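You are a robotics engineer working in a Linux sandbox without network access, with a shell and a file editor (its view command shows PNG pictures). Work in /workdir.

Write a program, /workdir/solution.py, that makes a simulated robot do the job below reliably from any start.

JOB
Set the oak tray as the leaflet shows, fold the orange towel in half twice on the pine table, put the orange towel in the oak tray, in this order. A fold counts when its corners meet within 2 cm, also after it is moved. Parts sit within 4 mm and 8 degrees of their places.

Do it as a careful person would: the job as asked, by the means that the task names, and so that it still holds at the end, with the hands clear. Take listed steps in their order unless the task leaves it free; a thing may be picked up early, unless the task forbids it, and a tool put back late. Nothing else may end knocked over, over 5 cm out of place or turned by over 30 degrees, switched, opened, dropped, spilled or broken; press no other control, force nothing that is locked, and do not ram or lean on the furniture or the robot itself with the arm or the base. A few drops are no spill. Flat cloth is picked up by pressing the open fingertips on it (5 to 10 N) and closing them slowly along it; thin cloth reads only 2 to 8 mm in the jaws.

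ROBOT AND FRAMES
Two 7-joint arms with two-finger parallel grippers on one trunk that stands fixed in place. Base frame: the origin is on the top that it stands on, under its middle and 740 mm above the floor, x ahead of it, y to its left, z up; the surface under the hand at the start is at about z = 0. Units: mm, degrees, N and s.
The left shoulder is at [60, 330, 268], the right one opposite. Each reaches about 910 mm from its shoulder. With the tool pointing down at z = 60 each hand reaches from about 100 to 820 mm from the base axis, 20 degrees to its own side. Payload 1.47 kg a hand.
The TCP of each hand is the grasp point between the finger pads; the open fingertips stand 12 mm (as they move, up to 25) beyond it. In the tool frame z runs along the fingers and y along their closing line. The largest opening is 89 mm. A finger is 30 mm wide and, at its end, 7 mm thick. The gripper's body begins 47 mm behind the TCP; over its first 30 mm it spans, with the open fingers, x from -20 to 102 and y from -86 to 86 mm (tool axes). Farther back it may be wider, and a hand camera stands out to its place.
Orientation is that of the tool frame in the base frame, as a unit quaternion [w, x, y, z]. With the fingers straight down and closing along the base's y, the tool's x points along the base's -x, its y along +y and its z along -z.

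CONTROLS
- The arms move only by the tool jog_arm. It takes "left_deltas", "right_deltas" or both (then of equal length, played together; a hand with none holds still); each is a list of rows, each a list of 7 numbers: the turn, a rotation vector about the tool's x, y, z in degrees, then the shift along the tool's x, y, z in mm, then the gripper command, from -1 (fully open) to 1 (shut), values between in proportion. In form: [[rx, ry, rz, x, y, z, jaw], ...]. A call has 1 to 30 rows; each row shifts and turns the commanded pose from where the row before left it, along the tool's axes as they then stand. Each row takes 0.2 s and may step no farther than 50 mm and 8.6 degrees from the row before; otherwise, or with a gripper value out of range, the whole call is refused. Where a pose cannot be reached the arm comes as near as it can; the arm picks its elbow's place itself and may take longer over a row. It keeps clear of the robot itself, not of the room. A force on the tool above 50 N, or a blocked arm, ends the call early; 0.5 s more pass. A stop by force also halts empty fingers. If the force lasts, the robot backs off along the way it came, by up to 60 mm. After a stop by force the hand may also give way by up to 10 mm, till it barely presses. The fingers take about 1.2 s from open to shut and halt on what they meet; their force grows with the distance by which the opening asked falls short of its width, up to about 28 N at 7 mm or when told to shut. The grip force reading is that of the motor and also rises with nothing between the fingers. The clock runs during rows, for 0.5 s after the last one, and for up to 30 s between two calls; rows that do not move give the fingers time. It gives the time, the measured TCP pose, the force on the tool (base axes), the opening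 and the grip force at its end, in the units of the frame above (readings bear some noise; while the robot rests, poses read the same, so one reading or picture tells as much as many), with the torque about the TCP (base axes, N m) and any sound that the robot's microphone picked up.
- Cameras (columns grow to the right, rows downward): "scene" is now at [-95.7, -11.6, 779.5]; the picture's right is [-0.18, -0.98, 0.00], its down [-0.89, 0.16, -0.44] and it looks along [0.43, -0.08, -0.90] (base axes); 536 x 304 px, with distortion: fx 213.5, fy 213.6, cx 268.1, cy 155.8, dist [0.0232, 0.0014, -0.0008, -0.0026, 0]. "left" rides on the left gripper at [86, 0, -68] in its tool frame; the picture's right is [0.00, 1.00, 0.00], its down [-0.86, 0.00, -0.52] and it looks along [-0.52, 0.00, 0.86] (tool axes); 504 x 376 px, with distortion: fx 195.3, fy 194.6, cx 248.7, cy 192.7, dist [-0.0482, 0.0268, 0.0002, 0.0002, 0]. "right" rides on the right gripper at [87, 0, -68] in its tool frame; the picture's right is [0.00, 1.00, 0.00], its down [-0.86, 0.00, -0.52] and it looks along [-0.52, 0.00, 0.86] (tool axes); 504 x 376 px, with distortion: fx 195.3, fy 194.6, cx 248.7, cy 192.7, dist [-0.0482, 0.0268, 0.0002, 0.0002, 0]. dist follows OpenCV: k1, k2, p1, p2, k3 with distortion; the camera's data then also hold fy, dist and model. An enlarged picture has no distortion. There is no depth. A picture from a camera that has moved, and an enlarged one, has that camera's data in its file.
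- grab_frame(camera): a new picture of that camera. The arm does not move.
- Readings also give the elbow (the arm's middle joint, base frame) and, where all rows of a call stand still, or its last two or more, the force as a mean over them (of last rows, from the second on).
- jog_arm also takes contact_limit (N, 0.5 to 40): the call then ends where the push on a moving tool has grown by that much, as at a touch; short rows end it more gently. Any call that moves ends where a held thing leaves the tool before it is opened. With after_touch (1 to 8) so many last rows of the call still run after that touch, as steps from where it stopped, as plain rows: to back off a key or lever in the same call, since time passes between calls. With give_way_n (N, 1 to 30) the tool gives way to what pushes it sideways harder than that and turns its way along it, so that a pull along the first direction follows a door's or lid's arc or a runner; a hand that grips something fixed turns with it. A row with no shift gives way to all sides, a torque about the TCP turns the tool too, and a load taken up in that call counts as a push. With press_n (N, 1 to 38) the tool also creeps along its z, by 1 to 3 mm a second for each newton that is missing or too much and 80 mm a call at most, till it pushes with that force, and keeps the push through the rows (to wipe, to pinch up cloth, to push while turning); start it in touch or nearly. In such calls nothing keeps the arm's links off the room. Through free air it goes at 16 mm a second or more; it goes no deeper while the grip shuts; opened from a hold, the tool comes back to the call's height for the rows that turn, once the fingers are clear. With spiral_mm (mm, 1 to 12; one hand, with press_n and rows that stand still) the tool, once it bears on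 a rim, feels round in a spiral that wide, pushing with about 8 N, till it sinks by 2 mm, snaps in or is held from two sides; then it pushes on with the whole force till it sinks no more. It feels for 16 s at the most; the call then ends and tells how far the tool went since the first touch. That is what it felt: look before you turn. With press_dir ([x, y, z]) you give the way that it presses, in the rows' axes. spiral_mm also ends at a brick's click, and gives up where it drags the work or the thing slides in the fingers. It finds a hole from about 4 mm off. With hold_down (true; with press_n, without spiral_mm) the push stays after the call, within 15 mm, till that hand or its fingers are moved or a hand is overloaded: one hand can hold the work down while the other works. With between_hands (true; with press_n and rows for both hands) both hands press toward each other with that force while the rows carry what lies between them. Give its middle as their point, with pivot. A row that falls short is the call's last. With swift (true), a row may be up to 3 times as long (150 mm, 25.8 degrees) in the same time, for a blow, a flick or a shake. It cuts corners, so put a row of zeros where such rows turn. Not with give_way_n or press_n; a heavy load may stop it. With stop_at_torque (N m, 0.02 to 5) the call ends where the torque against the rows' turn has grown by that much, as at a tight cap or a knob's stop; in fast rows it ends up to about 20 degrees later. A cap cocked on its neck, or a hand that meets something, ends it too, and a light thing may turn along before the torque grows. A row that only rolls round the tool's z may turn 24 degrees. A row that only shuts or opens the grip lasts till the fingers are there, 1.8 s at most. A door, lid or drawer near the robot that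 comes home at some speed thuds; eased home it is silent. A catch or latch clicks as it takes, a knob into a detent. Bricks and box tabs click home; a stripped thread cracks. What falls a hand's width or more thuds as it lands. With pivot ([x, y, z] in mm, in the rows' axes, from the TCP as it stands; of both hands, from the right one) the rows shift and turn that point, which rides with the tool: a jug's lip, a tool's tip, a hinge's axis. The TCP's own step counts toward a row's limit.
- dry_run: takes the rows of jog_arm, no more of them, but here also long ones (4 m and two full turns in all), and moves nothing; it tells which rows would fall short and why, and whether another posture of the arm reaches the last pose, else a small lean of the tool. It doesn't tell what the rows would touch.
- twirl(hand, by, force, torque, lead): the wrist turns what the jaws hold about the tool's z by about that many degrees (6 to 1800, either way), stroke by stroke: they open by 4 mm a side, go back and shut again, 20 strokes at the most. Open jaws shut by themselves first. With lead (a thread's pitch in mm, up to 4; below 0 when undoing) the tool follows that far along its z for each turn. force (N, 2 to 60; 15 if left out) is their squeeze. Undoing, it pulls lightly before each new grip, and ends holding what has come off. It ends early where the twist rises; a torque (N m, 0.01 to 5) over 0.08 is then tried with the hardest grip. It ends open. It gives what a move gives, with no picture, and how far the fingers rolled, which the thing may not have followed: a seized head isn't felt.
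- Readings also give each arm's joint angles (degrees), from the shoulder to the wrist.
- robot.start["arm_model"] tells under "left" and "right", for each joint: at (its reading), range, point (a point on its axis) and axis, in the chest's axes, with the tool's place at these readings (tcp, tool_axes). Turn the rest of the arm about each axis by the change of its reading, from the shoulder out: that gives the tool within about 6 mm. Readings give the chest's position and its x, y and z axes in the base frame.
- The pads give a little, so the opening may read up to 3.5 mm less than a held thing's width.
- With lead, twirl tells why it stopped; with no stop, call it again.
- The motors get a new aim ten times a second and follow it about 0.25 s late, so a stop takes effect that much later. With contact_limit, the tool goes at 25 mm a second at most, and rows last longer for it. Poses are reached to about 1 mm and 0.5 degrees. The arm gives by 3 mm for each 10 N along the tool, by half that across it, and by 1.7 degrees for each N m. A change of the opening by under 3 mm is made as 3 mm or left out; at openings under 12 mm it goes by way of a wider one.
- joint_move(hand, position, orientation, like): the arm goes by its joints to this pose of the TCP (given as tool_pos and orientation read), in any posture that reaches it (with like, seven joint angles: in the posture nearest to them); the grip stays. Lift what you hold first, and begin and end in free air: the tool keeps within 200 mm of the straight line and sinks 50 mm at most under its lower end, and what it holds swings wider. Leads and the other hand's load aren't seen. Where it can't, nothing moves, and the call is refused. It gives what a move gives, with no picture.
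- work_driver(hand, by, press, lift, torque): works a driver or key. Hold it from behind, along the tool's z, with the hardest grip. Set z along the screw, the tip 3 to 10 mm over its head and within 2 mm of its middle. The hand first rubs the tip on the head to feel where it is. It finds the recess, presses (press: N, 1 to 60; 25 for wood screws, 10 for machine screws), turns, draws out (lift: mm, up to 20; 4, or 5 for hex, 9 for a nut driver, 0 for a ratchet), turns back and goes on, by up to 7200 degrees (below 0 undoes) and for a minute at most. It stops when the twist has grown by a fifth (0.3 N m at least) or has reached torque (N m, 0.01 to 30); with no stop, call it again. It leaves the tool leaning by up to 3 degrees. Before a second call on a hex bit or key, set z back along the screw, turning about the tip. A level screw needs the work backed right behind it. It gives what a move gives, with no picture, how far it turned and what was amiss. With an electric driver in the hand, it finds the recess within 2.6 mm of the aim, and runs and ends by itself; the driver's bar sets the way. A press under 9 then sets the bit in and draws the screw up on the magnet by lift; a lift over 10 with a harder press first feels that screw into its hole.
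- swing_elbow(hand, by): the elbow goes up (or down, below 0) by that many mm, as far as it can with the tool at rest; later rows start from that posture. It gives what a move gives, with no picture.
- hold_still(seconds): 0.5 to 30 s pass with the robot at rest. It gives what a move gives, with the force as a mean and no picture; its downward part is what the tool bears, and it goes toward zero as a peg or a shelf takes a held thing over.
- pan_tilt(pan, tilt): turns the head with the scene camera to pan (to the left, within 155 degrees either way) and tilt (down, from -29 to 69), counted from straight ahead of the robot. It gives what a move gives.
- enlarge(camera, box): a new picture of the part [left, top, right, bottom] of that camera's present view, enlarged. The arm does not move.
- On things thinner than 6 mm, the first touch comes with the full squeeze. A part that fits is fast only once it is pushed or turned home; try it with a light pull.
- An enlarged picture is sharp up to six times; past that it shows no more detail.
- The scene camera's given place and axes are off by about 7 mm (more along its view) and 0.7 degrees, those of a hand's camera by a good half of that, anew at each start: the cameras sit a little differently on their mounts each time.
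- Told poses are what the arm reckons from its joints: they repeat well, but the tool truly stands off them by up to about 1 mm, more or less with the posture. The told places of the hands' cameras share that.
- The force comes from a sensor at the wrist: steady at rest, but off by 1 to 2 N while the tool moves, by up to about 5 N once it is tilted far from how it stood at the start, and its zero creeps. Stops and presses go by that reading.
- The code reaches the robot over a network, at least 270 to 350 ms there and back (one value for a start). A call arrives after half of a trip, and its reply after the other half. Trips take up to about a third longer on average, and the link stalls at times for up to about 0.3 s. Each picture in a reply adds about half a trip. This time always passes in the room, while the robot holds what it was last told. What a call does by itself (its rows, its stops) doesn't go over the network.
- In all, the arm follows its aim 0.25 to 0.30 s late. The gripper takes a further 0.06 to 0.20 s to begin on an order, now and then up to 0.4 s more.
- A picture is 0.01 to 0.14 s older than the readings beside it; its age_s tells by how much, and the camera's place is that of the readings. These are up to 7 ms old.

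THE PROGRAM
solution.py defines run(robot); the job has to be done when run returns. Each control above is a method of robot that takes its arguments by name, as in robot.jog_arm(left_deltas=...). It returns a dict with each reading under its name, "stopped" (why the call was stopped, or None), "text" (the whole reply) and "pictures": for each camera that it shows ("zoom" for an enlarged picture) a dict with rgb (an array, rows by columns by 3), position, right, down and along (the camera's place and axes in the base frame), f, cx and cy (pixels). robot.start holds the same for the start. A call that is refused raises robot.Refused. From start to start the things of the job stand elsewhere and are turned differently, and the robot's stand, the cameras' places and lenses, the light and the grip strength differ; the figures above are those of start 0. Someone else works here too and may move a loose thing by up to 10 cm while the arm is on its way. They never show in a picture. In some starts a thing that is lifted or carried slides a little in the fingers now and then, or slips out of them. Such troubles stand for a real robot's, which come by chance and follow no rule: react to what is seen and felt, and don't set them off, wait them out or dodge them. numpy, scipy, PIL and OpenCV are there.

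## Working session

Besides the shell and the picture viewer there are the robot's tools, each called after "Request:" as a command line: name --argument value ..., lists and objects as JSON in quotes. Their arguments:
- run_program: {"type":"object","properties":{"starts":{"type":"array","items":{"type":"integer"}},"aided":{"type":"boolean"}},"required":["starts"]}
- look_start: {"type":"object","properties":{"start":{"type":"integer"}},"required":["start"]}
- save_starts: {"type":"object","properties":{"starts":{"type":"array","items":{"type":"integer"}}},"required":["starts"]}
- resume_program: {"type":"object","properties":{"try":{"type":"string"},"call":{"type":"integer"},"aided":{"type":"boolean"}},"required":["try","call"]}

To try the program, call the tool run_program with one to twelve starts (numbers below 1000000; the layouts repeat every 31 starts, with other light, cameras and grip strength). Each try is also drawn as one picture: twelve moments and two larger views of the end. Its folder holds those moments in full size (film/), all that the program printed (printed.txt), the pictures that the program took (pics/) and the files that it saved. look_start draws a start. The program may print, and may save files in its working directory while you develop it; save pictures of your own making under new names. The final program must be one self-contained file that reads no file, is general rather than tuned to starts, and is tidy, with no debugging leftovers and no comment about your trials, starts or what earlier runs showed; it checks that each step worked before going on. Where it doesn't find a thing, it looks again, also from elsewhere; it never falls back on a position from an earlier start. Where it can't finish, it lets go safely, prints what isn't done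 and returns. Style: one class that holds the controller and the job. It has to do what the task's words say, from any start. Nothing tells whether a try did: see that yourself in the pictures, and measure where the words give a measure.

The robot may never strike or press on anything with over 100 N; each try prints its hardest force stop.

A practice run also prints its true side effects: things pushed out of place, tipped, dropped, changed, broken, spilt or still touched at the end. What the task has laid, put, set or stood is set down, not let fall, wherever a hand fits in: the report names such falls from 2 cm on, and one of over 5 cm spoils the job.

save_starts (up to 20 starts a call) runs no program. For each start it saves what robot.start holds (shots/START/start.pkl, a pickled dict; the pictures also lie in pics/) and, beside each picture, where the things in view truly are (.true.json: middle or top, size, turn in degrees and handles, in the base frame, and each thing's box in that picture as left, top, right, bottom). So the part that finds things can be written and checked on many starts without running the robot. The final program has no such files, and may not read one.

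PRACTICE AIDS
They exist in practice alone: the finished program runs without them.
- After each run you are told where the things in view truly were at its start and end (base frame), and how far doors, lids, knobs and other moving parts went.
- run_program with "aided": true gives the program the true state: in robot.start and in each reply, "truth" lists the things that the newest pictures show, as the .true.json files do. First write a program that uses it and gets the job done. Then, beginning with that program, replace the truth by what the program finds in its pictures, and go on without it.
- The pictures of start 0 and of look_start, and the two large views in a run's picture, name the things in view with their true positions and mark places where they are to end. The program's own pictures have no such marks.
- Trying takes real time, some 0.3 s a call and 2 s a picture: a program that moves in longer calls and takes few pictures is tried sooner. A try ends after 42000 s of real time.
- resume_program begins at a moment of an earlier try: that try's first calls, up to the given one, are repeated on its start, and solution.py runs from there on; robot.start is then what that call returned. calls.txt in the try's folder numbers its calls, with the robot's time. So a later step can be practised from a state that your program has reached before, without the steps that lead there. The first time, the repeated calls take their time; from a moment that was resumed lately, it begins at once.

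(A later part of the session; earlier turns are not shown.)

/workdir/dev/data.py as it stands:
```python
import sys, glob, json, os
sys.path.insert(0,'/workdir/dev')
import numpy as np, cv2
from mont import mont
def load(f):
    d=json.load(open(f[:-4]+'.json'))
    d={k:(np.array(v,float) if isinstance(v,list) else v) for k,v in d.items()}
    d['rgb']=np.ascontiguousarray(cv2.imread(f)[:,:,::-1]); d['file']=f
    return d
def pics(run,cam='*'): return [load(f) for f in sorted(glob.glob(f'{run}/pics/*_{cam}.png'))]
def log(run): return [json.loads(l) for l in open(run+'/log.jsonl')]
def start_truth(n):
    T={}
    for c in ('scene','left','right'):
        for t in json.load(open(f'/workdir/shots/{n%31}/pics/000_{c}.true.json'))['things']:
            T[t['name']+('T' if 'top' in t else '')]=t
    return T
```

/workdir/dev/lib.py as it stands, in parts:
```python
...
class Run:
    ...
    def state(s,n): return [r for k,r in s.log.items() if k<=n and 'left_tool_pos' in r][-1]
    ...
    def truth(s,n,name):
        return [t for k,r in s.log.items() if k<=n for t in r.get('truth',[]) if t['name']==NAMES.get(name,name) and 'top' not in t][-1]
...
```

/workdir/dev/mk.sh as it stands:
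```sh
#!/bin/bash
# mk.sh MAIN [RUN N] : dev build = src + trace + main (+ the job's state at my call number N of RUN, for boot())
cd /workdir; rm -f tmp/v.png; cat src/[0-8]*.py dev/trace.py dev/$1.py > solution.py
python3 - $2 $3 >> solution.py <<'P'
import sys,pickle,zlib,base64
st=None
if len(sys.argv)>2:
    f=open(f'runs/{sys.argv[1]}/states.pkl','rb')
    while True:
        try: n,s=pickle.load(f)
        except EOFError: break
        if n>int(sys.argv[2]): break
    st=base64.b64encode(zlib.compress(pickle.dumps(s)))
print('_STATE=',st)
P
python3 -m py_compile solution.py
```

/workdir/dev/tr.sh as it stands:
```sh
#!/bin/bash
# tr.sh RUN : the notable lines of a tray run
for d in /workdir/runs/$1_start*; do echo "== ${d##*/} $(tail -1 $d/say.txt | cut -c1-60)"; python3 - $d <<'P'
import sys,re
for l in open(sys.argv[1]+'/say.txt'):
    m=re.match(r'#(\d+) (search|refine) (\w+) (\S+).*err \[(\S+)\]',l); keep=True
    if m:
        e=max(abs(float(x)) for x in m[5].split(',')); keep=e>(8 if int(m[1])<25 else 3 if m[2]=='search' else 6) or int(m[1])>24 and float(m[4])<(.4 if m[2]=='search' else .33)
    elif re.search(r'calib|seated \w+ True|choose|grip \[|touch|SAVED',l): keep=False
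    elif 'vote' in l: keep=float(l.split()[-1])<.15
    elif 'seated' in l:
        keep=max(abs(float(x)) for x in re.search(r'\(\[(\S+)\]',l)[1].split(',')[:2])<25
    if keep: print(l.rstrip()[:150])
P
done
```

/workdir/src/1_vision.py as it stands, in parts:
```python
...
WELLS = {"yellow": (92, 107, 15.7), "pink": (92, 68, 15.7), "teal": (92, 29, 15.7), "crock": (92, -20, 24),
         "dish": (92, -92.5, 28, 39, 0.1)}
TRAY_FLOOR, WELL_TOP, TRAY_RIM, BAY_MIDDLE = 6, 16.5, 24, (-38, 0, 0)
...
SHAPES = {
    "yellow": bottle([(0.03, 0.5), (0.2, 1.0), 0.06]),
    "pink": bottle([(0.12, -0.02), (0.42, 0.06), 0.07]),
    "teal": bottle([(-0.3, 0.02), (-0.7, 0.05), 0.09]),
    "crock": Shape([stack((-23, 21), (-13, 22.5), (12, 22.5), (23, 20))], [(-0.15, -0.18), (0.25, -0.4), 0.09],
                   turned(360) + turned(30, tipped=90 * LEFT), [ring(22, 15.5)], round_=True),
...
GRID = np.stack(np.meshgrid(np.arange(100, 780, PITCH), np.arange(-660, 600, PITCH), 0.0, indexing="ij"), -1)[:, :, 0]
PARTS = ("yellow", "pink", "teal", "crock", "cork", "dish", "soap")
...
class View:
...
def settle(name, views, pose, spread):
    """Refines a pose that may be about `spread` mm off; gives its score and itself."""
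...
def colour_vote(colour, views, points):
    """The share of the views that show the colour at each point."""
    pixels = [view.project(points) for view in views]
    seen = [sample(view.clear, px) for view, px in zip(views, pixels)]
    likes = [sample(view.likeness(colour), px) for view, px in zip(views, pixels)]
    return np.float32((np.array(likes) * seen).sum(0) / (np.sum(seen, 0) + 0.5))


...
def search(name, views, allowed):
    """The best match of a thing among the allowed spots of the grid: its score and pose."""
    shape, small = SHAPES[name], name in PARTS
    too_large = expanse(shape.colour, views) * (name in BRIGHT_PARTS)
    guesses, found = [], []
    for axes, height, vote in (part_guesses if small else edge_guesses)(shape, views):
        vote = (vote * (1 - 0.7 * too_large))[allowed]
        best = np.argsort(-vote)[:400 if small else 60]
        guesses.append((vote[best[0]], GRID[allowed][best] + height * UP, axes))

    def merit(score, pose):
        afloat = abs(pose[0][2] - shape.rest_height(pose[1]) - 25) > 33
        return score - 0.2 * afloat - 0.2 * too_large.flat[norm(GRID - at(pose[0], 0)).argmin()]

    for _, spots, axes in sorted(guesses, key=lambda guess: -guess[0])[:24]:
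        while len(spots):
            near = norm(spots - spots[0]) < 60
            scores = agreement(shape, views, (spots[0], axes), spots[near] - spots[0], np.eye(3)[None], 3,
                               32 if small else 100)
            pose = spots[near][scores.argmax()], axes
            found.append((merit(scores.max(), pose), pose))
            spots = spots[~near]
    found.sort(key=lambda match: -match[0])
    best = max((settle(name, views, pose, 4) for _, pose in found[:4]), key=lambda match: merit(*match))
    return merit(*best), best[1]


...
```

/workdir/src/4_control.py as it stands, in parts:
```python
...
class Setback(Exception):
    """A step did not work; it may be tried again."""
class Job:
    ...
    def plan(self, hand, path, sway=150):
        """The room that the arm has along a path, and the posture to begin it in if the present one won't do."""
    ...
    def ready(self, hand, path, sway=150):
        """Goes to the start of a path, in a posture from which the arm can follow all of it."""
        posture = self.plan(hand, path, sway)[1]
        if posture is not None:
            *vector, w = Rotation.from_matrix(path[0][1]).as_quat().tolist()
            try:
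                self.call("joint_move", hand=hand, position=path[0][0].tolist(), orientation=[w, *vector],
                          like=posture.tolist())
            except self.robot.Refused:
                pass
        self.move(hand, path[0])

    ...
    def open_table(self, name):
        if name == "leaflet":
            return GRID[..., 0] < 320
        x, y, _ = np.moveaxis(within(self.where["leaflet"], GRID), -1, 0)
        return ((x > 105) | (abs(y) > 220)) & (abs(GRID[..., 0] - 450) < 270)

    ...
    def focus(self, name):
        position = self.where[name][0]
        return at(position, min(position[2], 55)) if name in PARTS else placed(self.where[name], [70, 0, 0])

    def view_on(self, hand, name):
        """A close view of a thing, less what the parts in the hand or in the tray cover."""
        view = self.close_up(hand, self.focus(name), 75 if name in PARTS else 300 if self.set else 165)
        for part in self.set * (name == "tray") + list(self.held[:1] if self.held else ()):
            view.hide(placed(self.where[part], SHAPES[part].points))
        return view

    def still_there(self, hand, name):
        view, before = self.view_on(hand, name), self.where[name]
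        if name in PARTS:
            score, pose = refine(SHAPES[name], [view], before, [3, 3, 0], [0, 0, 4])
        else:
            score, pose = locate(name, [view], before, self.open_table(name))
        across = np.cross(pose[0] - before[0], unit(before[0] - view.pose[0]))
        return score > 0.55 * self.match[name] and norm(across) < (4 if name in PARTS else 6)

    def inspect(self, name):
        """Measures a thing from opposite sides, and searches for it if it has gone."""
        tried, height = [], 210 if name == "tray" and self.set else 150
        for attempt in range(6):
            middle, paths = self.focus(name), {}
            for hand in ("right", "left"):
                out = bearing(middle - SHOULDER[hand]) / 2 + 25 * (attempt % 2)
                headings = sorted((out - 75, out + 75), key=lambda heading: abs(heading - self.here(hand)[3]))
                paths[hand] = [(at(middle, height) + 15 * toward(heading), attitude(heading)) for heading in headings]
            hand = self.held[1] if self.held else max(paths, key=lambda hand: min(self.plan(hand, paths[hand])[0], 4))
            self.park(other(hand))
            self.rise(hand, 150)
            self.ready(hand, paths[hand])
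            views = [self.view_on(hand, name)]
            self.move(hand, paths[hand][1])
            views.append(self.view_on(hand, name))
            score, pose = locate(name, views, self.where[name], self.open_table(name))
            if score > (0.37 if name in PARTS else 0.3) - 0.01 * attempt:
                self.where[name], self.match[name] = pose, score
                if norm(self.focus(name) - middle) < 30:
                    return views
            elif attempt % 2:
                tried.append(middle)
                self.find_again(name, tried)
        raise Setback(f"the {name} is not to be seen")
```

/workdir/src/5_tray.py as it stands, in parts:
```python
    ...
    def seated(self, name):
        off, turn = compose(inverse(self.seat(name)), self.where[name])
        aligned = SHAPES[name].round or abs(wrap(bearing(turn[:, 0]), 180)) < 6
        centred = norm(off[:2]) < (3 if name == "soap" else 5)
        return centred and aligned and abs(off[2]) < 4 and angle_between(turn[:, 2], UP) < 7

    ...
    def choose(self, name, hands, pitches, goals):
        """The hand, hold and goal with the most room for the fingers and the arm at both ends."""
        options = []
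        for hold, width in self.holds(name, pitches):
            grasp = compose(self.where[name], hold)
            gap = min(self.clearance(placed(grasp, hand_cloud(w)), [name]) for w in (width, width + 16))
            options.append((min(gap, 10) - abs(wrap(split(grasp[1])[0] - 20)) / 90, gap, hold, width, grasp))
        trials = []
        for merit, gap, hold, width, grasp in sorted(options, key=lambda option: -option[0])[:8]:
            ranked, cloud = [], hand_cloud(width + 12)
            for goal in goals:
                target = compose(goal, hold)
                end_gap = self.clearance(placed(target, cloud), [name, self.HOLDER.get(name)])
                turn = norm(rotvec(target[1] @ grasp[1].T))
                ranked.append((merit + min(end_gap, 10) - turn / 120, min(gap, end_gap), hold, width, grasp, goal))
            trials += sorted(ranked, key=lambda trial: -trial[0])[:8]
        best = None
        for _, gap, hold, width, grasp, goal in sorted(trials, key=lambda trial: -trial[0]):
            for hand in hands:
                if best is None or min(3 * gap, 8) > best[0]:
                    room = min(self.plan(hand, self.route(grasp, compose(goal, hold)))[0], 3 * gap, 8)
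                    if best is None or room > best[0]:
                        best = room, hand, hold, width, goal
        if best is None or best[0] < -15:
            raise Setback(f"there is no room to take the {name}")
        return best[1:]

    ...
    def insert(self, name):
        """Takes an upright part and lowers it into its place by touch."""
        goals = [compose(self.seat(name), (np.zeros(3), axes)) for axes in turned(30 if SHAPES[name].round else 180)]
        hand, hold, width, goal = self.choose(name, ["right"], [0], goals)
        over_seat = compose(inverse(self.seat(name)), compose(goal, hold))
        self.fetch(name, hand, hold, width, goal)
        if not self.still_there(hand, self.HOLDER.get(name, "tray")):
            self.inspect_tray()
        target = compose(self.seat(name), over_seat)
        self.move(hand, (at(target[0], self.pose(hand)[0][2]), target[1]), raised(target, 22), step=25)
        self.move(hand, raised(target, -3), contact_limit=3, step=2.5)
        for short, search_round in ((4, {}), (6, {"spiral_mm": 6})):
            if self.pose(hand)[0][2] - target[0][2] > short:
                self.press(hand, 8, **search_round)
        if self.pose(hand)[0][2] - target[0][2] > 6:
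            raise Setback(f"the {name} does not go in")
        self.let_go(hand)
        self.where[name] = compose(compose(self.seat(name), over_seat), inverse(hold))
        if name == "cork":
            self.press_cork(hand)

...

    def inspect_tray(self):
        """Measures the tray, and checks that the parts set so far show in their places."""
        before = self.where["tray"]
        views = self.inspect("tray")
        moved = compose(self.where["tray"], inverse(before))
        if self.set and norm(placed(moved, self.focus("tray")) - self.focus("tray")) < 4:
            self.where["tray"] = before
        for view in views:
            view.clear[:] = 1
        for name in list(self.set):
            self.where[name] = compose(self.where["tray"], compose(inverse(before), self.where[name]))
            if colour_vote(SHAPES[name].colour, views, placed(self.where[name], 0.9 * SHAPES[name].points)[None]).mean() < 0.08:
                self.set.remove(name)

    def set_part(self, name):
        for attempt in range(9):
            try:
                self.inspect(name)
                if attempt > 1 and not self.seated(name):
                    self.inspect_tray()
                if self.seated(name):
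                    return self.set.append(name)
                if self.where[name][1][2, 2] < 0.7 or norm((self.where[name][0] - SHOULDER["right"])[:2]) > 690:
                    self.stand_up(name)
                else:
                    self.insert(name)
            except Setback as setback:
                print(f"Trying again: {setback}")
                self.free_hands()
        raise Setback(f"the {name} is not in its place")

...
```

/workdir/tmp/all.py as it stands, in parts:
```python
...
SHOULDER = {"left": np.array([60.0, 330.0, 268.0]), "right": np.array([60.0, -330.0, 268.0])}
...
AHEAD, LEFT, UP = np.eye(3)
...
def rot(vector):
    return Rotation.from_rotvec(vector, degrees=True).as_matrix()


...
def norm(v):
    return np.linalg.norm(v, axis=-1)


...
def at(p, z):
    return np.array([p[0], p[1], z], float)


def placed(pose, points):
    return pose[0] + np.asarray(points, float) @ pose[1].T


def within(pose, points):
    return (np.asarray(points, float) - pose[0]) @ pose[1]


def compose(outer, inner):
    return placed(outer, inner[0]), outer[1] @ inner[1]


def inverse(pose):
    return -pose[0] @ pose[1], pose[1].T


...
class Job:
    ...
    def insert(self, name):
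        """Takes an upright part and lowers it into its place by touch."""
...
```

View /workdir/tmp/v.png

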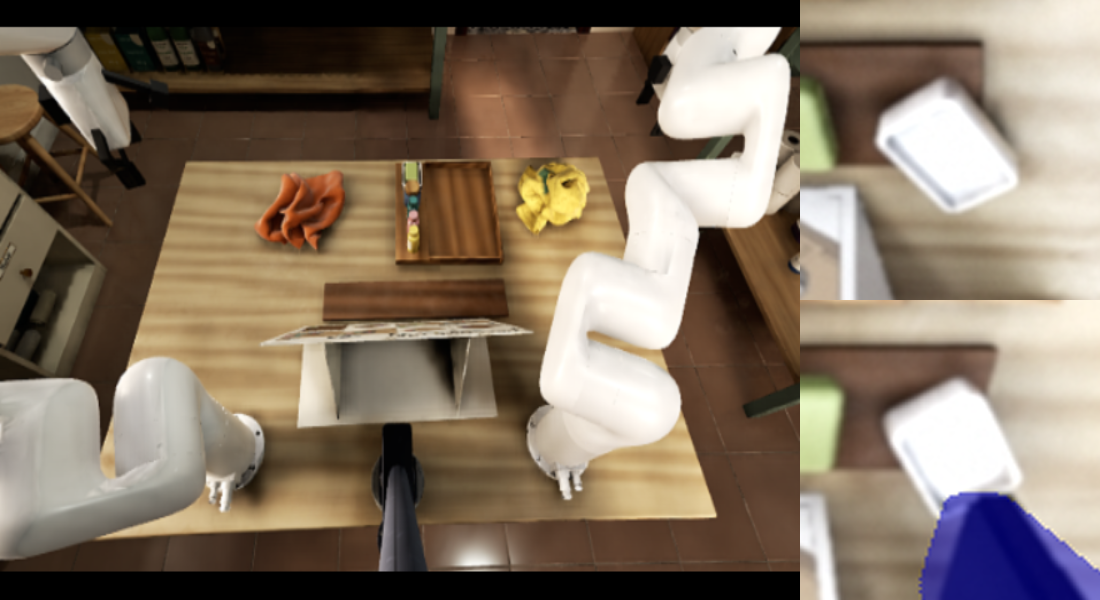

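```bash
cd /workdir; python3 - <<'E'
s=open('src/1_vision.py').read()
s=s.replace('''    found.sort(key=lambda match: -match[0])
    best = max((settle(name, views, pose, 4) for _, pose in found[:4]), key=lambda match: merit(*match))''','''    shortlist = []
    for _, pose in sorted(found, key=lambda match: -match[0]):
        if len(shortlist) < 6 and sum(norm(pose[0] - listed[0]) < 40 for listed in shortlist) < (2 if small else 3):
            shortlist.append(pose)
    best = max((settle(name, views, pose, 4) for pose in shortlist), key=lambda match: merit(*match))''')
open('src/1_vision.py','w').write(s)
s=open('src/4_control.py').read()
s=s.replace('''        posture = self.plan(hand, path, sway)[1]
''','''        room, posture = self.plan(hand, path, sway)
        if room < -6:
            raise Setback(f"the {hand} arm has no room for that")
''')
s=s.replace('''        return ((x > 105) | (abs(y) > 220)) & (abs(GRID[..., 0] - 450) < 270)''','''        in_reach = np.min([norm(GRID - at(shoulder, 0)) for shoulder in SHOULDER.values()], 0) < 690
        return ((x > 105) | (abs(y) > 220)) & (abs(GRID[..., 0] - 450) < 270) & in_reach''')
s=s.replace('''        position = self.where[name][0]
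        return at(position, min(position[2], 55)) if name in PARTS else placed(self.where[name], [70, 0, 0])''','''        """The point to look at: a part's middle, or the tray's next empty well."""
        if name in PARTS:
            return np.minimum(self.where[name][0], [np.inf, np.inf, 55])
        empty = [(80, 0.8 * well[1], WELL_TOP) for part, well in WELLS.items() if part not in self.set]
        return placed(self.where[name], (empty + [(50, 0, WELL_TOP)])[0])''')
s=s.replace("75 if name in PARTS else 300 if self.set else 165)","75 if name in PARTS else 300 if self.held or \"dish\" in self.set else 150)")
s=s.replace('210 if name == "tray" and self.set else 150','210 if name == "tray" and "dish" in self.set else 150')
s=s.replace("0.55 * self.match","0.45 * self.match").replace("(0.37 if name in PARTS else 0.3) - 0.01 * attempt","0.32 - 0.01 * attempt")
open('src/4_control.py','w').write(s)
s=open('src/5_tray.py').read()
s=s[:s.index("    def inspect_tray")]+'''    def inspect_tray(self):
        """Measures the tray; the parts set in it go along if it has been moved."""
        before = self.where["tray"]
        views = self.inspect("tray")
        if norm(self.where["tray"][0] - before[0]) > 8:
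            for name in self.set:
                self.where[name] = compose(self.where["tray"], compose(inverse(before), self.where[name]))
        return views

    def check_tray(self):
        """Whether all parts show in their places; those that don't are to be set anew."""
        views = self.inspect_tray()
        for view in views:
            view.clear[:] = 1
        for name in set(self.set) - set(self.HOLDER.values()):
            points = placed(self.where[name], 0.9 * SHAPES[name].points)
            if colour_vote(SHAPES[name].colour, views, points[None]).mean() < 0.1:
                self.set.remove(name)
        return len(self.set) == len(PARTS)

'''+s[s.index("    def set_part"):]
s=s.replace('''                self.inspect(name)
                if attempt > 1 and not self.seated(name):
                    self.inspect_tray()
''','''                if name in WELLS and attempt == 0 and self.set:
                    self.inspect_tray()
                self.inspect(name)
                if name in WELLS and attempt and not self.seated(name):
                    self.inspect_tray()
''')
s=s.replace('''            self.inspect_tray()
            if len(self.set) == len(PARTS):
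                return
''','''            if self.check_tray():
                return
''')
s=s.replace("best[0] < -15","best[0] < -6")
open('src/5_tray.py','w').write(s)
E
cat dev/e5.py; dev/mk.sh m_tray
```

```text
class Job(Base):
    def corners(s, tag=''): return np.array(s.T(tag)['own_corners'])
    def pinch(s, h, i, a=None, then=[]):
        k = s.corners()
        if a is None: a = bearing(unit(k[i - 1] - k[i]) + unit(k[(i + 1) % 4] - k[i]))
        for d, w in ((4, 46), (0, 40), (6, 50), (20, 60)):
            p, R = spot(s.corners()[i] + d * toward(a), attitude(a), -1)
            s.opening[h] = w
            s.ready(h, [(p + 90 * UP, R), (p, R), (p + 90 * UP, R)] + then)
            s.move(h, p, R, step=30)
            s.grip({h: 0})
            if s.last[h + '_width'] > 1: return (p + 90 * UP, R)
        raise SystemExit
    def over(s, h, y, heading, top, end, lean):
        to = np.clip(bearing(np.array([750, y]) - SHOULDER[h]), -20, 20)
        return [spot([x, y, z], attitude(heading, l, t)) for x, z, l, t in ((620, top, 35, to), (750, top - 30, 48, to), (755, 50, 48, to), (680, 20, 45, to), (end, 8, lean, 0))]
    def leave(s, hands, w=45):
        s.grip({h: w for h in hands})
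        s.follow({h: [(s.pose(h)[0] + [-12, -SIDE[h] * 6, 18], s.pose(h)[1]), (s.pose(h)[0] + [40, 0, 130], s.pose(h)[1])] for h in hands})
    def unfold(s):
        y0 = s.y0
        Rr = attitude(70, 30, 25); Rl = attitude(-70, 20, -10); Rh = attitude(-130, 35, -20); side = attitude(80, 75, 80)
        diag = {h: [spot([x, y, z], R) for x, z in ((500, 270), (430, 235), (670, 25))] for h, y, R in (('left', y0 + 465, Rl), ('right', y0, Rr))}
        s.follow({'left': [([480, 300, 330], attitude(-110))], 'right': [([480, -260, 330], attitude(110))]})
        t = s.T(); k = np.array(t['own_corners']); high = np.array([535, y0 + 110, 610])
        up = s.pinch('left', 1, bearing(np.array(t['centre']) - k[1]), then=[(high, Rh)] + diag['left'])
        s.follow({'left': [(up[0] + 120 * UP, up[1]), (high, Rh)]}, step=40)
        c = np.array([520, y0 + 20, 160])
        s.ready('right', [(c - 130 * side[:, 2], side), (c, side)] + diag['right'])
        k = s.corners('hang')
        turn = np.clip(wrap(-100 - bearing(k[3] - k[1])), -55, 70)
        s.move('left', high, attitude(-130 + turn, 35, -20)); s.call('hold_still', seconds=1); k = s.corners(); s.frame('right')
        g = k[3] + 4 * UP - 14 * side[:, 2]
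        s.follow({'right': [(g - 70 * side[:, 2], side), (g, side)]}, step=25); s.grip({'right': 0})
        if s.last['right_width'] < 1: raise SystemExit
        s.follow({h: diag[h][:1] for h in SIDE}, step=35)
        s.follow({h: diag[h][1:] for h in SIDE}, step=25); s.T('diag laid')
        s.move('left', s.pose('left')[0] - 15 * UP); s.grip({'left': 50})
        s.follow({'left': [spot([680, y0 + 490, 40], Rl), spot([660, y0 + 490, 120], Rl), ([560, y0 + 300, 250], attitude(0))]}); s.frame('left')
        up = s.pinch('left', 2, then=s.over('left', y0 + 390, -45, 320, 450, 15))
        right = s.over('right', y0, 45, 320, 450, 15)
        s.follow({'left': [up, s.over('left', y0 + 350, -45, 320, 450, 15)[0]], 'right': [spot([660, y0, 100], Rr), right[0]]}, step=35)
        s.ready('right', right)
        p, R = s.over('left', y0 + 420, -45, 320, 450, 15)[0]
        s.move('left', p, R, contact_limit=1.5); s.T('edge')
        y1 = (s.pose('left')[0] + 25 * R[:, 2])[1] - 7
        s.follow({'left': s.over('left', y1, -45, 320, 450, 15), 'right': right}, step=25)
        s.leave(SIDE); s.T('flat'); s.view()
    def view(s): s.zoom('scene', [580, s.y0 + 190, 0], 240, s.frame('scene'))
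    def fold1(s):
        k = s.corners(); y0 = s.y0
        M = {'right': at((k[0] + k[3]) / 2, 0), 'left': at((k[1] + k[2]) / 2, 0)}; v = unit(M['left'] - M['right']); span = np.linalg.norm(M['left'] - M['right']) - 24
        way = {h: s.over(h, y0 + 15 + (h == 'left') * (span + 4), 90 * SIDE[h], 190, 470, 20) for h in SIDE}
        for h in SIDE:
            R = attitude(bearing(SIDE[h] * v)); q = M[h] + 12 * SIDE[h] * v
            s.opening[h] = 60
            s.ready(h, [spot(q, R, 90), spot(q, R, 0), spot(q, R, 90)] + way[h])
            s.move(h, *spot(q, R, -1), step=30)
        s.grip({'left': 0, 'right': 0})
        s.follow({h: [(s.pose(h)[0] + 90 * UP, s.pose(h)[1])] + way[h] for h in SIDE}, step=25)
        s.leave(SIDE, 40); s.T('fold1'); s.view()
    def fold2(s):
        k = s.corners(); y0 = s.y0
        s.move('right', [500, y0 - 270, 220], attitude(60, 20, 25))
        h = 'left'; A, B = at((k[1] + k[2]) / 2, 0), at((k[0] + k[3]) / 2, 0)
        u = unit(B - A); v = np.cross(UP, u); R = attitude(bearing(v)); q = (A + B) / 2 - 55 * v
        way = s.over(h, y0 + 90, -90, 250, 490, 30)
        s.opening[h] = 65
        s.ready(h, [spot(q, R, 90), spot(q, R, 3), spot(q, R, 220)] + way)
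        s.move(h, *spot(q, R, -3), step=30)
        s.grip({h: 0})
        s.follow({h: [spot(q, R, 220)] + way}, step=25)
        s.leave([h], 40); s.T('fold2'); s.move(h, [520, y0 + 450, 250]); s.view()
    def carry(s):
        k = s.corners(); tray = s.tray
        h = 'right'; R = attitude(90); q = np.array([k[:, 0].mean() - 178, s.y0 + 90, 0])
        c = at(tray['centre'], 0) - 38 * toward(tray['yaw']); way = toward(tray['yaw'] + 90)
        if way @ [-1, -1, 0] < 0: way = -way
        on = lambda d, z, lean: spot(c + d * way + 14 * np.cross(UP, way), attitude(bearing(way) - 90, lean, bearing(-way)), z)
        if way[0] < -.7: far = c[0] - 775; path = [spot(q + [80, 0, 0], R, 130), spot(q + [120, 0, 0], attitude(90, 25, 20), 310), on(-50, 310, 35), on(far, 250, 45), on(far, 60, 45), on(-120, 48, 40)]
        else: path = [spot(q, R, 25), on(-200, 45, 20), on(-120, 48, 30)]
        path += [on(40, 30, 30), on(98, 14, 30)]
        s.opening[h] = 60
        s.ready(h, [spot(q, R, 90), spot(q, R, 0)] + path)
        s.move(h, *spot(q, R, 5), step=30); s.frame(h)
        s.grip({h: 0}); s.T('regrasp')
        s.follow({h: path}, step=25)
        s.grip({h: 36}); s.follow({h: [on(105, 70, 30), on(30, 180, 0)]}); s.T('end'); s.frame(h)

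def run(robot):
    s = Job(robot)
    s.frame('scene'); s.tray = s.truth('oak tray'); s.y0 = s.tray['centre'][1] + 205
    for step in VAR: getattr(s, step)()
```

Request:
run_program --starts '[26,5,22,3,19,0]' --aided true

```text
start 26: the program ran to its end; ended at 454 s after 207 calls; force stops 0; side effects: none; picture: runs/037_start26/film.png
truly, at the start (base frame, mm): oak tray middle [572.0, -280.0, 12.0], turned 94.0 degrees; teal miniature middle [345.0, -9.0, 44.0], turned 90.0 degrees; pink miniature middle [334.0, 67.0, 44.0], turned -172.0 degrees; yellow miniature middle [408.0, 4.0, 36.0], turned -87.0 degrees; stoneware crock middle [328.0, -136.0, 31.0], turned -160.0 degrees; wide cork middle [397.0, -72.0, 15.0], turned 176.0 degrees; china dish middle [357.0, -378.0, 19.0], turned 119.0 degrees; olive soap tablet middle [345.0, -264.0, 19.0], turned 90.0 degrees; orange towel middle [610.0, 153.0, 20.0], its own corners [[618.0, 221.0, 3.0], [491.0, 137.0, 12.0], [665.0, 87.0, 3.0], [683.0, 190.0, 4.0]], 31% lying open; pine table top [340.0, -110.0, 0.0], turned -90.0 degrees; oak tray top [575.0, -318.0, 6.0], turned 94.0 degrees; toiletries board middle [345.0, -150.0, 4.0], turned 90.0 degrees; oak tray leaflet middle [175.0, -27.0, 133.0], turned 91.0 degrees
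truly, at the end (base frame, mm): oak tray middle [573.0, -280.0, 12.0], turned 94.0 degrees; teal miniature middle [539.0, -191.0, 42.0], turned 94.0 degrees; pink miniature middle [500.0, -193.0, 42.0], turned -168.0 degrees; yellow miniature middle [461.0, -195.0, 42.0], turned -82.0 degrees; stoneware crock middle [587.0, -190.0, 29.0], turned -155.0 degrees; wide cork middle [587.0, -190.0, 55.0], turned 178.0 degrees; china dish middle [659.0, -184.0, 18.0], turned 94.0 degrees; olive soap tablet middle [659.0, -183.0, 31.0], turned 94.0 degrees; orange towel middle [610.0, 153.0, 20.0], its own corners [[618.0, 221.0, 3.0], [491.0, 137.0, 12.0], [665.0, 87.0, 3.0], [683.0, 190.0, 4.0]], 31% lying open; pine table top [340.0, -110.0, 0.0], turned -90.0 degrees; oak tray top [575.0, -318.0, 6.0], turned 94.0 degrees; yellow t-shirt middle [606.0, -542.0, 31.0], its own corners (two of the hem, then the upper outer ends) [[574.0, -553.0, 9.0], [600.0, -560.0, 1.0], [664.0, -628.0, 1.0], [579.0, -442.0, 2.0]], the middle of its top edge [649.0, -525.0, 2.0], 22% lying open; toiletries board middle [345.0, -150.0, 4.0], turned 90.0 degrees

start 5: the program ran to its end; ended at 611 s after 249 calls; force stops 0; side effects: wt dish is still touched; picture: runs/037_start5/film.png
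truly, at the start (base frame, mm): oak tray middle [569.0, -144.0, 12.0], turned 89.0 degrees; teal miniature middle [431.0, 93.0, 14.0], turned -89.0 degrees; pink miniature middle [380.0, 156.0, 44.0], turned 86.0 degrees; yellow miniature middle [340.0, 47.0, 44.0], turned -149.0 degrees; stoneware crock middle [345.0, -30.0, 31.0], turned 90.0 degrees; wide cork middle [373.0, -104.0, 19.0], turned 78.0 degrees; china dish middle [344.0, -228.0, 20.0], turned 90.0 degrees; olive soap tablet middle [345.0, -164.0, 19.0], turned 90.0 degrees; orange towel middle [573.0, 240.0, 20.0], its own corners [[547.0, 307.0, 3.0], [467.0, 192.0, 15.0], [664.0, 199.0, 3.0], [645.0, 289.0, 10.0]], 30% lying open; pine table top [340.0, -10.0, 0.0], turned -90.0 degrees; oak tray top [568.0, -182.0, 6.0], turned 89.0 degrees; toiletries board middle [345.0, -50.0, 4.0], turned 90.0 degrees; oak tray leaflet middle [163.0, -8.0, 133.0], turned 89.0 degrees
truly, at the end (base frame, mm): oak tray middle [580.0, -152.0, 12.0], turned 85.0 degrees; teal miniature middle [560.0, -59.0, 42.0], turned -81.0 degrees; pink miniature middle [520.0, -56.0, 42.0], turned 77.0 degrees; yellow miniature middle [482.0, -53.0, 42.0], turned -154.0 degrees; stoneware crock middle [608.0, -63.0, 29.0], turned 54.0 degrees; wide cork middle [609.0, -63.0, 55.0], turned 43.0 degrees; china dish middle [681.0, -59.0, 30.0], turned -93.0 degrees; olive soap tablet middle [345.0, -164.0, 19.0], turned 90.0 degrees; orange towel middle [573.0, 240.0, 20.0], its own corners [[547.0, 307.0, 3.0], [467.0, 192.0, 15.0], [664.0, 199.0, 3.0], [645.0, 289.0, 10.0]], 30% lying open; pine table top [340.0, -10.0, 0.0], turned -90.0 degrees; oak tray top [577.0, -190.0, 6.0], turned 85.0 degrees; toiletries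 board middle [345.0, -50.0, 4.0], turned 90.0 degrees; yellow t-shirt middle [606.0, -441.0, 31.0], its own corners (two of the hem, then the upper outer ends) [[574.0, -453.0, 9.0], [600.0, -460.0, 1.0], [664.0, -528.0, 1.0], [579.0, -342.0, 2.0]], the middle of its top edge [650.0, -425.0, 2.0], 22% lying open
Trying again: the dish does not go in
Trying again: the dish does not go in

start 22: the program ran to its end; ended at 551 s after 241 calls; force stops 0; side effects: none; picture: runs/037_start22/film.png
truly, at the start (base frame, mm): oak tray middle [562.0, -158.0, 12.0], turned -91.0 degrees; teal miniature middle [345.0, 42.0, 44.0], turned 66.0 degrees; pink miniature middle [345.0, 147.0, 44.0], turned 90.0 degrees; yellow miniature middle [435.0, 61.0, 14.0], turned -90.0 degrees; stoneware crock middle [355.0, -36.0, 31.0], turned -160.0 degrees; wide cork middle [345.0, -100.0, 19.0], turned 90.0 degrees; china dish middle [328.0, -251.0, 20.0], turned 123.0 degrees; olive soap tablet middle [345.0, -164.0, 19.0], turned 90.0 degrees; orange towel middle [621.0, 236.0, 21.0], its own corners [[634.0, 300.0, 3.0], [510.0, 225.0, 12.0], [694.0, 163.0, 3.0], [642.0, 301.0, 65.0]], 29% lying open; pine table top [340.0, -10.0, 0.0], turned -90.0 degrees; oak tray top [563.0, -120.0, 6.0], turned -91.0 degrees; yellow t-shirt middle [606.0, -441.0, 31.0], its own corners (two of the hem, then the upper outer ends) [[574.0, -453.0, 9.0], [600.0, -460.0, 1.0], [664.0, -528.0, 1.0], [579.0, -342.0, 2.0]], the middle of its top edge [650.0, -425.0, 2.0], 22% lying open; oak tray leaflet middle [175.0, 23.0, 133.0], turned 93.0 degrees; toiletries board middle [345.0, -50.0, 4.0], turned 90.0 degrees
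truly, at the end (base frame, mm): oak tray middle [562.0, -158.0, 12.0], turned -91.0 degrees; teal miniature middle [590.0, -250.0, 42.0], turned 64.0 degrees; pink miniature middle [628.0, -251.0, 42.0], turned 88.0 degrees; yellow miniature middle [668.0, -252.0, 42.0], turned -4.0 degrees; stoneware crock middle [541.0, -249.0, 29.0], turned 174.0 degrees; wide cork middle [542.0, -248.0, 55.0], turned 88.0 degrees; china dish middle [469.0, -247.0, 18.0], turned 88.0 degrees; olive soap tablet middle [469.0, -246.0, 31.0], turned 89.0 degrees; orange towel middle [621.0, 236.0, 21.0], its own corners [[634.0, 300.0, 3.0], [510.0, 225.0, 12.0], [694.0, 163.0, 3.0], [642.0, 301.0, 65.0]], 29% lying open; pine table top [340.0, -10.0, 0.0], turned -90.0 degrees; oak tray top [563.0, -120.0, 6.0], turned -91.0 degrees; yellow t-shirt middle [606.0, -441.0, 31.0], its own corners (two of the hem, then the upper outer ends) [[574.0, -453.0, 9.0], [600.0, -460.0, 1.0], [664.0, -528.0, 1.0], [579.0, -342.0, 2.0]], the middle of its top edge [650.0, -425.0, 2.0], 22% lying open
Trying again: stopped in row 5 (right hand): the held thing left the tool; the commanded pose is now the measured one

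start 3: the program ran to its end; ended at 567 s after 255 calls; force stops 0; side effects: none; picture: runs/037_start3/film.png
truly, at the start (base frame, mm): oak tray middle [600.0, -250.0, 12.0], turned 178.0 degrees; teal miniature middle [421.0, -13.0, 14.0], turned 93.0 degrees; pink miniature middle [358.0, 105.0, 14.0], turned 180.0 degrees; yellow miniature middle [406.0, -213.0, 36.0], turned -175.0 degrees; stoneware crock middle [409.0, -133.0, 23.0], turned -157.0 degrees; wide cork middle [332.0, -201.0, 19.0], turned 90.0 degrees; china dish middle [297.0, -367.0, 20.0], turned 155.0 degrees; olive soap tablet middle [314.0, -276.0, 19.0], turned 174.0 degrees; orange towel middle [543.0, 156.0, 21.0], its own corners [[518.0, 219.0, 3.0], [449.0, 92.0, 15.0], [634.0, 127.0, 3.0], [510.0, 214.0, 58.0]], 30% lying open; pine table top [340.0, -110.0, 0.0], turned -90.0 degrees; oak tray top [638.0, -251.0, 6.0], turned 178.0 degrees; toiletries board middle [332.0, -151.0, 4.0], turned 90.0 degrees; oak tray leaflet middle [172.0, -55.0, 133.0], turned 90.0 degrees; yellow t-shirt middle [606.0, -541.0, 31.0], its own corners (two of the hem, then the upper outer ends) [[574.0, -553.0, 9.0], [600.0, -560.0, 1.0], [664.0, -628.0, 1.0], [579.0, -442.0, 2.0]], the middle of its top edge [650.0, -525.0, 2.0], 22% lying open
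truly, at the end (base frame, mm): oak tray middle [589.0, -245.0, 12.0], turned 179.0 degrees; teal miniature middle [498.0, -271.0, 42.0], turned 153.0 degrees; pink miniature middle [497.0, -311.0, 42.0], turned 104.0 degrees; yellow miniature middle [498.0, -350.0, 42.0], turned -176.0 degrees; stoneware crock middle [501.0, -223.0, 29.0], turned -131.0 degrees; wide cork middle [501.0, -223.0, 55.0], turned 87.0 degrees; china dish middle [501.0, -152.0, 18.0], turned 178.0 degrees; olive soap tablet middle [502.0, -152.0, 31.0], turned 178.0 degrees; orange towel middle [543.0, 156.0, 21.0], its own corners [[518.0, 219.0, 3.0], [449.0, 92.0, 15.0], [634.0, 127.0, 3.0], [510.0, 214.0, 58.0]], 30% lying open; pine table top [340.0, -110.0, 0.0], turned -90.0 degrees; oak tray top [627.0, -246.0, 6.0], turned 179.0 degrees; yellow t-shirt middle [606.0, -541.0, 31.0], its own corners (two of the hem, then the upper outer ends) [[574.0, -553.0, 9.0], [600.0, -560.0, 1.0], [664.0, -628.0, 1.0], [579.0, -442.0, 2.0]], the middle of its top edge [650.0, -525.0, 2.0], 22% lying open; toiletries board middle [332.0, -152.0, 4.0], turned 90.0 degrees

start 19: the program ran to its end; ended at 226 s after 95 calls; force stops 0; side effects: none; picture: runs/037_start19/film.png
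truly, at the start (base frame, mm): oak tray middle [577.0, -134.0, 12.0], turned 91.0 degrees; teal miniature middle [345.0, 91.0, 44.0], turned 90.0 degrees; pink miniature middle [341.0, 215.0, 14.0], turned 0.0 degrees; yellow miniature middle [334.0, 14.0, 44.0], turned 7.0 degrees; stoneware crock middle [409.0, 62.0, 27.0], turned -56.0 degrees; wide cork middle [356.0, -57.0, 19.0], turned 180.0 degrees; china dish middle [330.0, -257.0, 20.0], turned -45.0 degrees; olive soap tablet middle [369.0, -162.0, 19.0], turned 63.0 degrees; orange towel middle [612.0, 189.0, 21.0], its own corners [[627.0, 255.0, 3.0], [500.0, 185.0, 15.0], [678.0, 117.0, 3.0], [625.0, 259.0, 59.0]], 29% lying open; pine table top [340.0, -10.0, 0.0], turned -90.0 degrees; oak tray top [578.0, -172.0, 6.0], turned 91.0 degrees; toiletries board middle [345.0, -50.0, 4.0], turned 90.0 degrees; oak tray leaflet middle [178.0, 40.0, 133.0], turned 87.0 degrees; yellow t-shirt middle [606.0, -442.0, 31.0], its own corners (two of the hem, then the upper outer ends) [[574.0, -453.0, 9.0], [600.0, -460.0, 1.0], [664.0, -528.0, 1.0], [579.0, -342.0, 2.0]], the middle of its top edge [649.0, -425.0, 2.0], 22% lying open
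truly, at the end (base frame, mm): oak tray middle [577.0, -134.0, 12.0], turned 91.0 degrees; teal miniature middle [345.0, 91.0, 44.0], turned 90.0 degrees; pink miniature middle [440.0, 140.0, 36.0], turned -69.0 degrees; yellow miniature middle [469.0, -45.0, 42.0], turned 7.0 degrees; stoneware crock middle [409.0, 62.0, 27.0], turned -56.0 degrees; wide cork middle [356.0, -57.0, 19.0], turned 180.0 degrees; china dish middle [330.0, -257.0, 20.0], turned -45.0 degrees; olive soap tablet middle [369.0, -162.0, 19.0], turned 63.0 degrees; orange towel middle [612.0, 189.0, 21.0], its own corners [[627.0, 255.0, 3.0], [500.0, 185.0, 15.0], [678.0, 117.0, 3.0], [625.0, 259.0, 59.0]], 29% lying open; pine table top [340.0, -10.0, 0.0], turned -90.0 degrees; oak tray top [578.0, -172.0, 6.0], turned 91.0 degrees; oak tray leaflet middle [178.0, 40.0, 133.0], turned 87.0 degrees; toiletries board middle [345.0, -50.0, 4.0], turned 90.0 degrees; yellow t-shirt middle [606.0, -442.0, 31.0], its own corners (two of the hem, then the upper outer ends) [[574.0, -453.0, 9.0], [600.0, -460.0, 1.0], [664.0, -528.0, 1.0], [579.0, -342.0, 2.0]], the middle of its top edge [649.0, -425.0, 2.0], 22% lying open
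Trying again: the pink has moved
Trying again: the left arm has no room for that
Trying again: the left arm has no room for that

start 0: the program ran to its end; ended at 487 s after 228 calls; force stops 0; side effects: none; picture: runs/037_start0/film.png
truly, at the start (base frame, mm): oak tray middle [565.0, -260.0, 12.0], turned 83.0 degrees; teal miniature middle [370.0, -17.0, 44.0], turned 36.0 degrees; pink miniature middle [378.0, 64.0, 44.0], turned -166.0 degrees; yellow miniature middle [431.0, -71.0, 14.0], turned -89.0 degrees; stoneware crock middle [345.0, -130.0, 31.0], turned 90.0 degrees; wide cork middle [345.0, -200.0, 19.0], turned 90.0 degrees; china dish middle [345.0, -337.0, 20.0], turned 90.0 degrees; olive soap tablet middle [324.0, -261.0, 19.0], turned 90.0 degrees; orange towel middle [506.0, 153.0, 21.0], its own corners [[477.0, 216.0, 2.0], [418.0, 74.0, 13.0], [604.0, 133.0, 3.0], [480.0, 223.0, 53.0]], 30% lying open; pine table top [340.0, -110.0, 0.0], turned -90.0 degrees; oak tray top [561.0, -298.0, 6.0], turned 83.0 degrees; toiletries board middle [345.0, -150.0, 4.0], turned 90.0 degrees; oak tray leaflet middle [171.0, -23.0, 133.0], turned 92.0 degrees; yellow t-shirt middle [606.0, -542.0, 31.0], its own corners (two of the hem, then the upper outer ends) [[574.0, -553.0, 9.0], [600.0, -560.0, 1.0], [664.0, -628.0, 1.0], [579.0, -442.0, 2.0]], the middle of its top edge [649.0, -525.0, 2.0], 22% lying open
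truly, at the end (base frame, mm): oak tray middle [566.0, -256.0, 12.0], turned 83.0 degrees; teal miniature middle [548.0, -163.0, 42.0], turned 29.0 degrees; pink miniature middle [510.0, -158.0, 42.0], turned -173.0 degrees; yellow miniature middle [470.0, -153.0, 42.0], turned -36.0 degrees; stoneware crock middle [597.0, -169.0, 29.0], turned 84.0 degrees; wide cork middle [598.0, -169.0, 55.0], turned 53.0 degrees; china dish middle [669.0, -178.0, 18.0], turned 83.0 degrees; olive soap tablet middle [669.0, -177.0, 31.0], turned 83.0 degrees; orange towel middle [506.0, 153.0, 21.0], its own corners [[477.0, 216.0, 2.0], [418.0, 74.0, 13.0], [604.0, 133.0, 3.0], [480.0, 223.0, 53.0]], 30% lying open; pine table top [340.0, -110.0, 0.0], turned -90.0 degrees; oak tray top [561.0, -294.0, 6.0], turned 83.0 degrees; yellow t-shirt middle [606.0, -542.0, 31.0], its own corners (two of the hem, then the upper outer ends) [[574.0, -553.0, 9.0], [600.0, -560.0, 1.0], [664.0, -628.0, 1.0], [579.0, -442.0, 2.0]], the middle of its top edge [649.0, -525.0, 2.0], 22% lying open; toiletries board middle [345.0, -150.0, 4.0], turned 90.0 degrees
```

```bash
cd /workdir; dev/tr.sh 037 | head -40
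```

```text
== 037_start0 #228 SAVED tray
== 037_start19 #95 DEV STOP
#62 refine pink .12 [-3.6,3.8,.00] 5.2 err [-76,-44,-.80]  90
#62 SETBACK the pink has moved
#95 TIGHT left -7.0 ([440,470,290] y-70 t180)
#95 SETBACK the left arm has no room for that
#95 TIGHT left -7.0 ([440,470,290] y-70 t180)
#95 SETBACK the left arm has no room for that
#95 TIGHT left -7.0 ([440,470,290] y-70 t180)
#95 SETBACK the left arm has no room for that
#95 DEV STOP
== 037_start22 #241 SAVED tray
#26 search leaflet .37 ([178,21.9,.00] y3 t0) err [3.5,-1.1] -.07 0
#26 search cork .33 ([346,-100,18.6] y0 t0) err [.60,-.20,-.40]  0
#26 search dish .31 ([330,-251,20.8] y124 t0) err [1.6,.20,.80] .65 0
#137 TEXT jog_arm [stopped in row 5 (right hand): the held thing left the tool; the commanded pose is now the measured one]
#137 SETBACK stopped in row 5 (right hand): the held thing left the tool; the commanded pose is now the measured one
#191 search cork .36 ([542,-249,55] y-1 t0) err [-.20,-.90,.50]  0
#207 refine tray .32 ([561,-159,-1.6] y-91 t0) err [-1.3,-1.2] .03 0
== 037_start26 #207 SAVED tray
#24 search leaflet .19 ([178,-45,.00] y8 t0) err [3.0,-17.8] 6.8 0
== 037_start3 #255 SAVED tray
#69 TEXT jog_arm [the left forearm leant on something, up to 31 N,stopped in row 8 (left hand): the arm was blocked (forearm on something outside); th
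== 037_start5 #249 DEV STOP
#186 TIGHT right 5.2 ([344,-227,160] y-180 t180)
#199 SETBACK the dish does not go in
#212 search tray .42 ([573,-141,1.0] y88 t0) err [1.0,3.1] -.08 0
#212 TIGHT right 4.6 ([461,61,160] y-1 t180)
#224 SETBACK the dish does not go in
#237 TIGHT right 4.4 ([461,60,160] y-2 t180)
#249 SETBACK the dish does not go in
#249 DEV STOP
```

```bash
cd /workdir; awk -F'[# ]' '$2>176' runs/037_start5/say.txt | grep -v "refine dish\|seated\|grip" | cut -c1-120; echo; grep -B5 -A6 "forearm leant" runs/037_start3/say.txt | cut -c1-130; grep -A3 "choose pink" runs/037_start19/say.txt | tail -4| cut -c1-130;  python3 - <<'E'
import sys; sys.path.insert(0,'dev')
from lib import *
R=Run('037_start3')
for n in (67,68,69): r=R.state(n); print(r['left_tool_pos'],R.pose(n,'left')[1][:,2],r['left_elbow'],r['left_joint angles'])
R=Run('037_start19')
for n in (80,84,85,86,88,90,92,95): r=R.state(n); print(n,r['left_tool_pos'],r['left_joint angles'],r['right_tool_pos'])
R=Run('037_start5')
for n in (196,197,199,222,224,247,249): t=R.truth(n,'dish'); T=R.truth(n,'tray'); print(n,t['centre'],t['yaw'],t['tilt'],within((at(T['centre'],0),rot(UP*T['yaw'])),t['centre']),T['yaw'],R.state(n)['right_joint angles'])
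E
```

```text
#181 search tray .44 ([569,-138,1.2] y89 t0) err [.60,2.6] .77 0
#186 search dish .65 ([344,-227,21.3] y90 t0) err [-.00,.90,1.3] .11 0
#186 choose dish right ([344,-227,46] y-180 t180) 54 ([663,-48,44] y-1 t180)
#186 TIGHT right 5.2 ([344,-227,160] y-180 t180)
#195 refine tray .37 ([571,-141,-.14] y88 t0) err [2.8,.40] .28 0
#197 touch r [662.6, -48.0, 56.8] [.80,.80,.30]
#198 touch r [663.6, -47.8, 56.7] [-1.4,-.60,7.7]
#199 TEXT jog_arm [the right tool went since the first touch: [-1.7, -6.4, -0.7]]
#199 touch r [661.9, -54.1, 55.9] [.60,-2.7,8.6]
#199 SETBACK the dish does not go in
#202 touch r [460.9, 60.5, 37.8] [.60,.10,.80]
#208 search dish .65 ([461,61,12.9] y-91 t0) err [.40,.70,.90] -.34 0
#212 search tray .42 ([573,-141,1.0] y88 t0) err [1.0,3.1] -.08 0
#212 choose dish right ([461,61,38] y-1 t180) 54 ([669,-52,44] y178 t180)
#212 TIGHT right 4.6 ([461,61,160] y-1 t180)
#220 refine tray .46 ([573,-143,-.23] y88 t0) err [1.1,1.4] -.42 0
#222 touch r [668.3, -51.7, 55.7] [1.1,.90,.30]
#223 touch r [668.7, -51.3, 55.5] [-1.4,-.20,6.6]
#224 TEXT jog_arm [the right tool went since the first touch: [-0.8, -6.4, -0.6]]
#224 touch r [667.8, -57.9, 55.1] [1.0,-1.9,8.2]
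#224 SETBACK the dish does not go in
#227 touch r [460.1, 59.8, 36.9] [.70,.70,1.3]
#233 search dish .65 ([461,60,13.2] y88 t0) err [-.30,.40,1.2] -.03 0
#237 search tray .41 ([577,-145,1.6] y87 t0) err [.20,3.0] .63 0
#237 choose dish right ([461,60,38] y-2 t180) 54 ([675,-59,44] y177 t180)
#237 TIGHT right 4.4 ([461,60,160] y-2 t180)
#245 refine tray .44 ([577,-147,.56] y87 t0) err [.30,1.2] .62 0
#247 touch r [675.7, -58.4, 55.9] [1.0,.70,.50]
#248 touch r [675.6, -58.0, 55.7] [-.80,.60,6.5]
#249 TEXT jog_arm [the right tool went since the first touch: [6.0, -1.6, -0.7]]
#249 touch r [681.7, -59.3, 54.8] [-2.4,3.7,6.9]
#249 SETBACK the dish does not go in
#249 DEV STOP

#56 seated pink False ([164,-414,-27.4] y-98 t90)
#56 choose pink left ([358,122,27.6] y-90 t135) 28.9 ([487,-60,53] y-180 t135)
#61 refine pink .73 [-.86,.58,.00] .32 err [-.70,.10,.30]  90
#63 refine pink .75 [-1.0,.40,.00] .43 err [-.90,-.10,.30]  90
#65 grip [l,28.4,28.1]
#69 TEXT jog_arm [the left forearm leant on something, up to 31 N,stopped in row 8 (left hand): the arm was blocked (forearm on so
#69 touch l [486.5, -60.1, 60.7] [.10,-1.2,.10]
#77 search pink .69 ([500,-60,36] y-0 t0) err [.40,-.30,-.30]  0
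#77 seated pink False ([16.0,-255,-6.1] y-178 t0)
#81 search tray .43 ([599,-250,-1.5] y178 t0) err [-.70,-.20] -.15 0
#81 seated pink False ([14.0,-254,-4.8] y-178 t0)
#81 choose pink right ([500,-60,58] y25 t180) 29.0 ([505,-315,63] y83 t180)
#78 choose pink left ([425,275,28.0] y-137 t135) 28.9 ([431,149,53] y135 t135)
#83 refine pink .76 [1.0,.21,.00] .14 err [.70,.60,-.40]  90
#85 refine pink .74 [.82,-.04,.00] .08 err [.50,.30,-.40]  90
#87 grip [l,28.8,25.6]
[486.5, -60.0, 150.0] [ 0.7  0.  -0.7] [-30.1, 95.0, 426.0] [122.6, 54.6, -74.6, 125.3, 42.5, 16.0, -150.8]
[486.9, -59.8, 78.1] [ 0.7 -0.  -0.7] [-10.0, 73.1, 401.0] [115.2, 58.3, -62.4, 124.3, 47.8, 7.0, -150.6]
[486.5, -60.1, 60.7] [ 0.7  0.  -0.7] [-2.1, 69.0, 397.0] [113.1, 58.7, -59.3, 124.0, 46.7, 4.7, -148.9]
80 [439.7, 470.4, 289.6] [33.4, -21.6, -46.1, 121.0, -15.9, 75.0, -76.7] [439.4, -469.6, 289.9]
84 [450.9, 299.3, 62.5] [114.1, -57.8, -113.1, 110.6, -20.3, 79.9, -122.0] [439.4, -469.7, 289.9]
85 [450.9, 299.3, 62.5] [114.1, -57.8, -113.1, 110.6, -20.3, 79.9, -122.0] [439.4, -469.7, 289.9]
86 [425.5, 274.8, 28.5] [113.7, -59.5, -114.7, 117.7, -23.0, 72.6, -120.1] [439.4, -469.7, 289.9]
88 [428.5, 193.5, 82.7] [85.8, -12.0, -74.2, 153.4, 51.6, 22.5, 3.3] [439.4, -469.7, 289.9]
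90 [430.2, 150.4, 150.9] [84.5, -22.7, -58.4, 146.2, 143.9, -3.9, 10.7] [439.5, -469.5, 290.0]
92 [430.5, 148.4, 53.7] [101.1, 13.2, -75.4, 154.0, 134.9, 32.3, 35.9] [439.4, -469.7, 289.9]
95 [407.7, 172.4, 170.3] [74.7, -31.0, -50.7, 149.2, 147.6, -9.9, 4.3] [439.4, -469.7, 289.9]
196 [664.0, -49.0, 40.0] -91.0 0 [ 95.3 -92.7  40. ] 88.0 [168.5, -75.8, -103.6, 66.7, -71.2, 83.5, 53.5]
197 [663.0, -48.0, 30.0] -91.0 0 [ 96.3 -91.7  30. ] 88.0 [168.3, -76.5, -104.1, 67.4, -71.6, 82.5, 54.3]
199 [662.0, -54.0, 30.0] -92.0 0 [ 93.1 -86.8  30. ] 88.0 [167.1, -75.8, -104.6, 69.2, -71.6, 81.8, 54.7]
222 [669.0, -52.0, 30.0] 88.0 0 [ 95.3 -93.7  30. ] 88.0 [167.4, -84.1, -93.0, 66.0, -83.3, 89.5, -124.9]
224 [668.0, -58.0, 30.0] 88.0 0 [ 96.1 -84.5  30. ] 86.0 [166.5, -83.3, -94.1, 67.2, -82.5, 88.8, -124.4]
247 [675.0, -58.0, 30.0] -93.0 0 [ 96.6 -91.5  30. ] 86.0 [168.1, -79.6, -100.4, 64.5, -75.8, 84.9, -125.9]
249 [681.0, -59.0, 30.0] -93.0 1 [101.4 -92.5  30. ] 85.0 [169.0, -79.7, -100.9, 62.7, -75.6, 84.7, -126.9]
```

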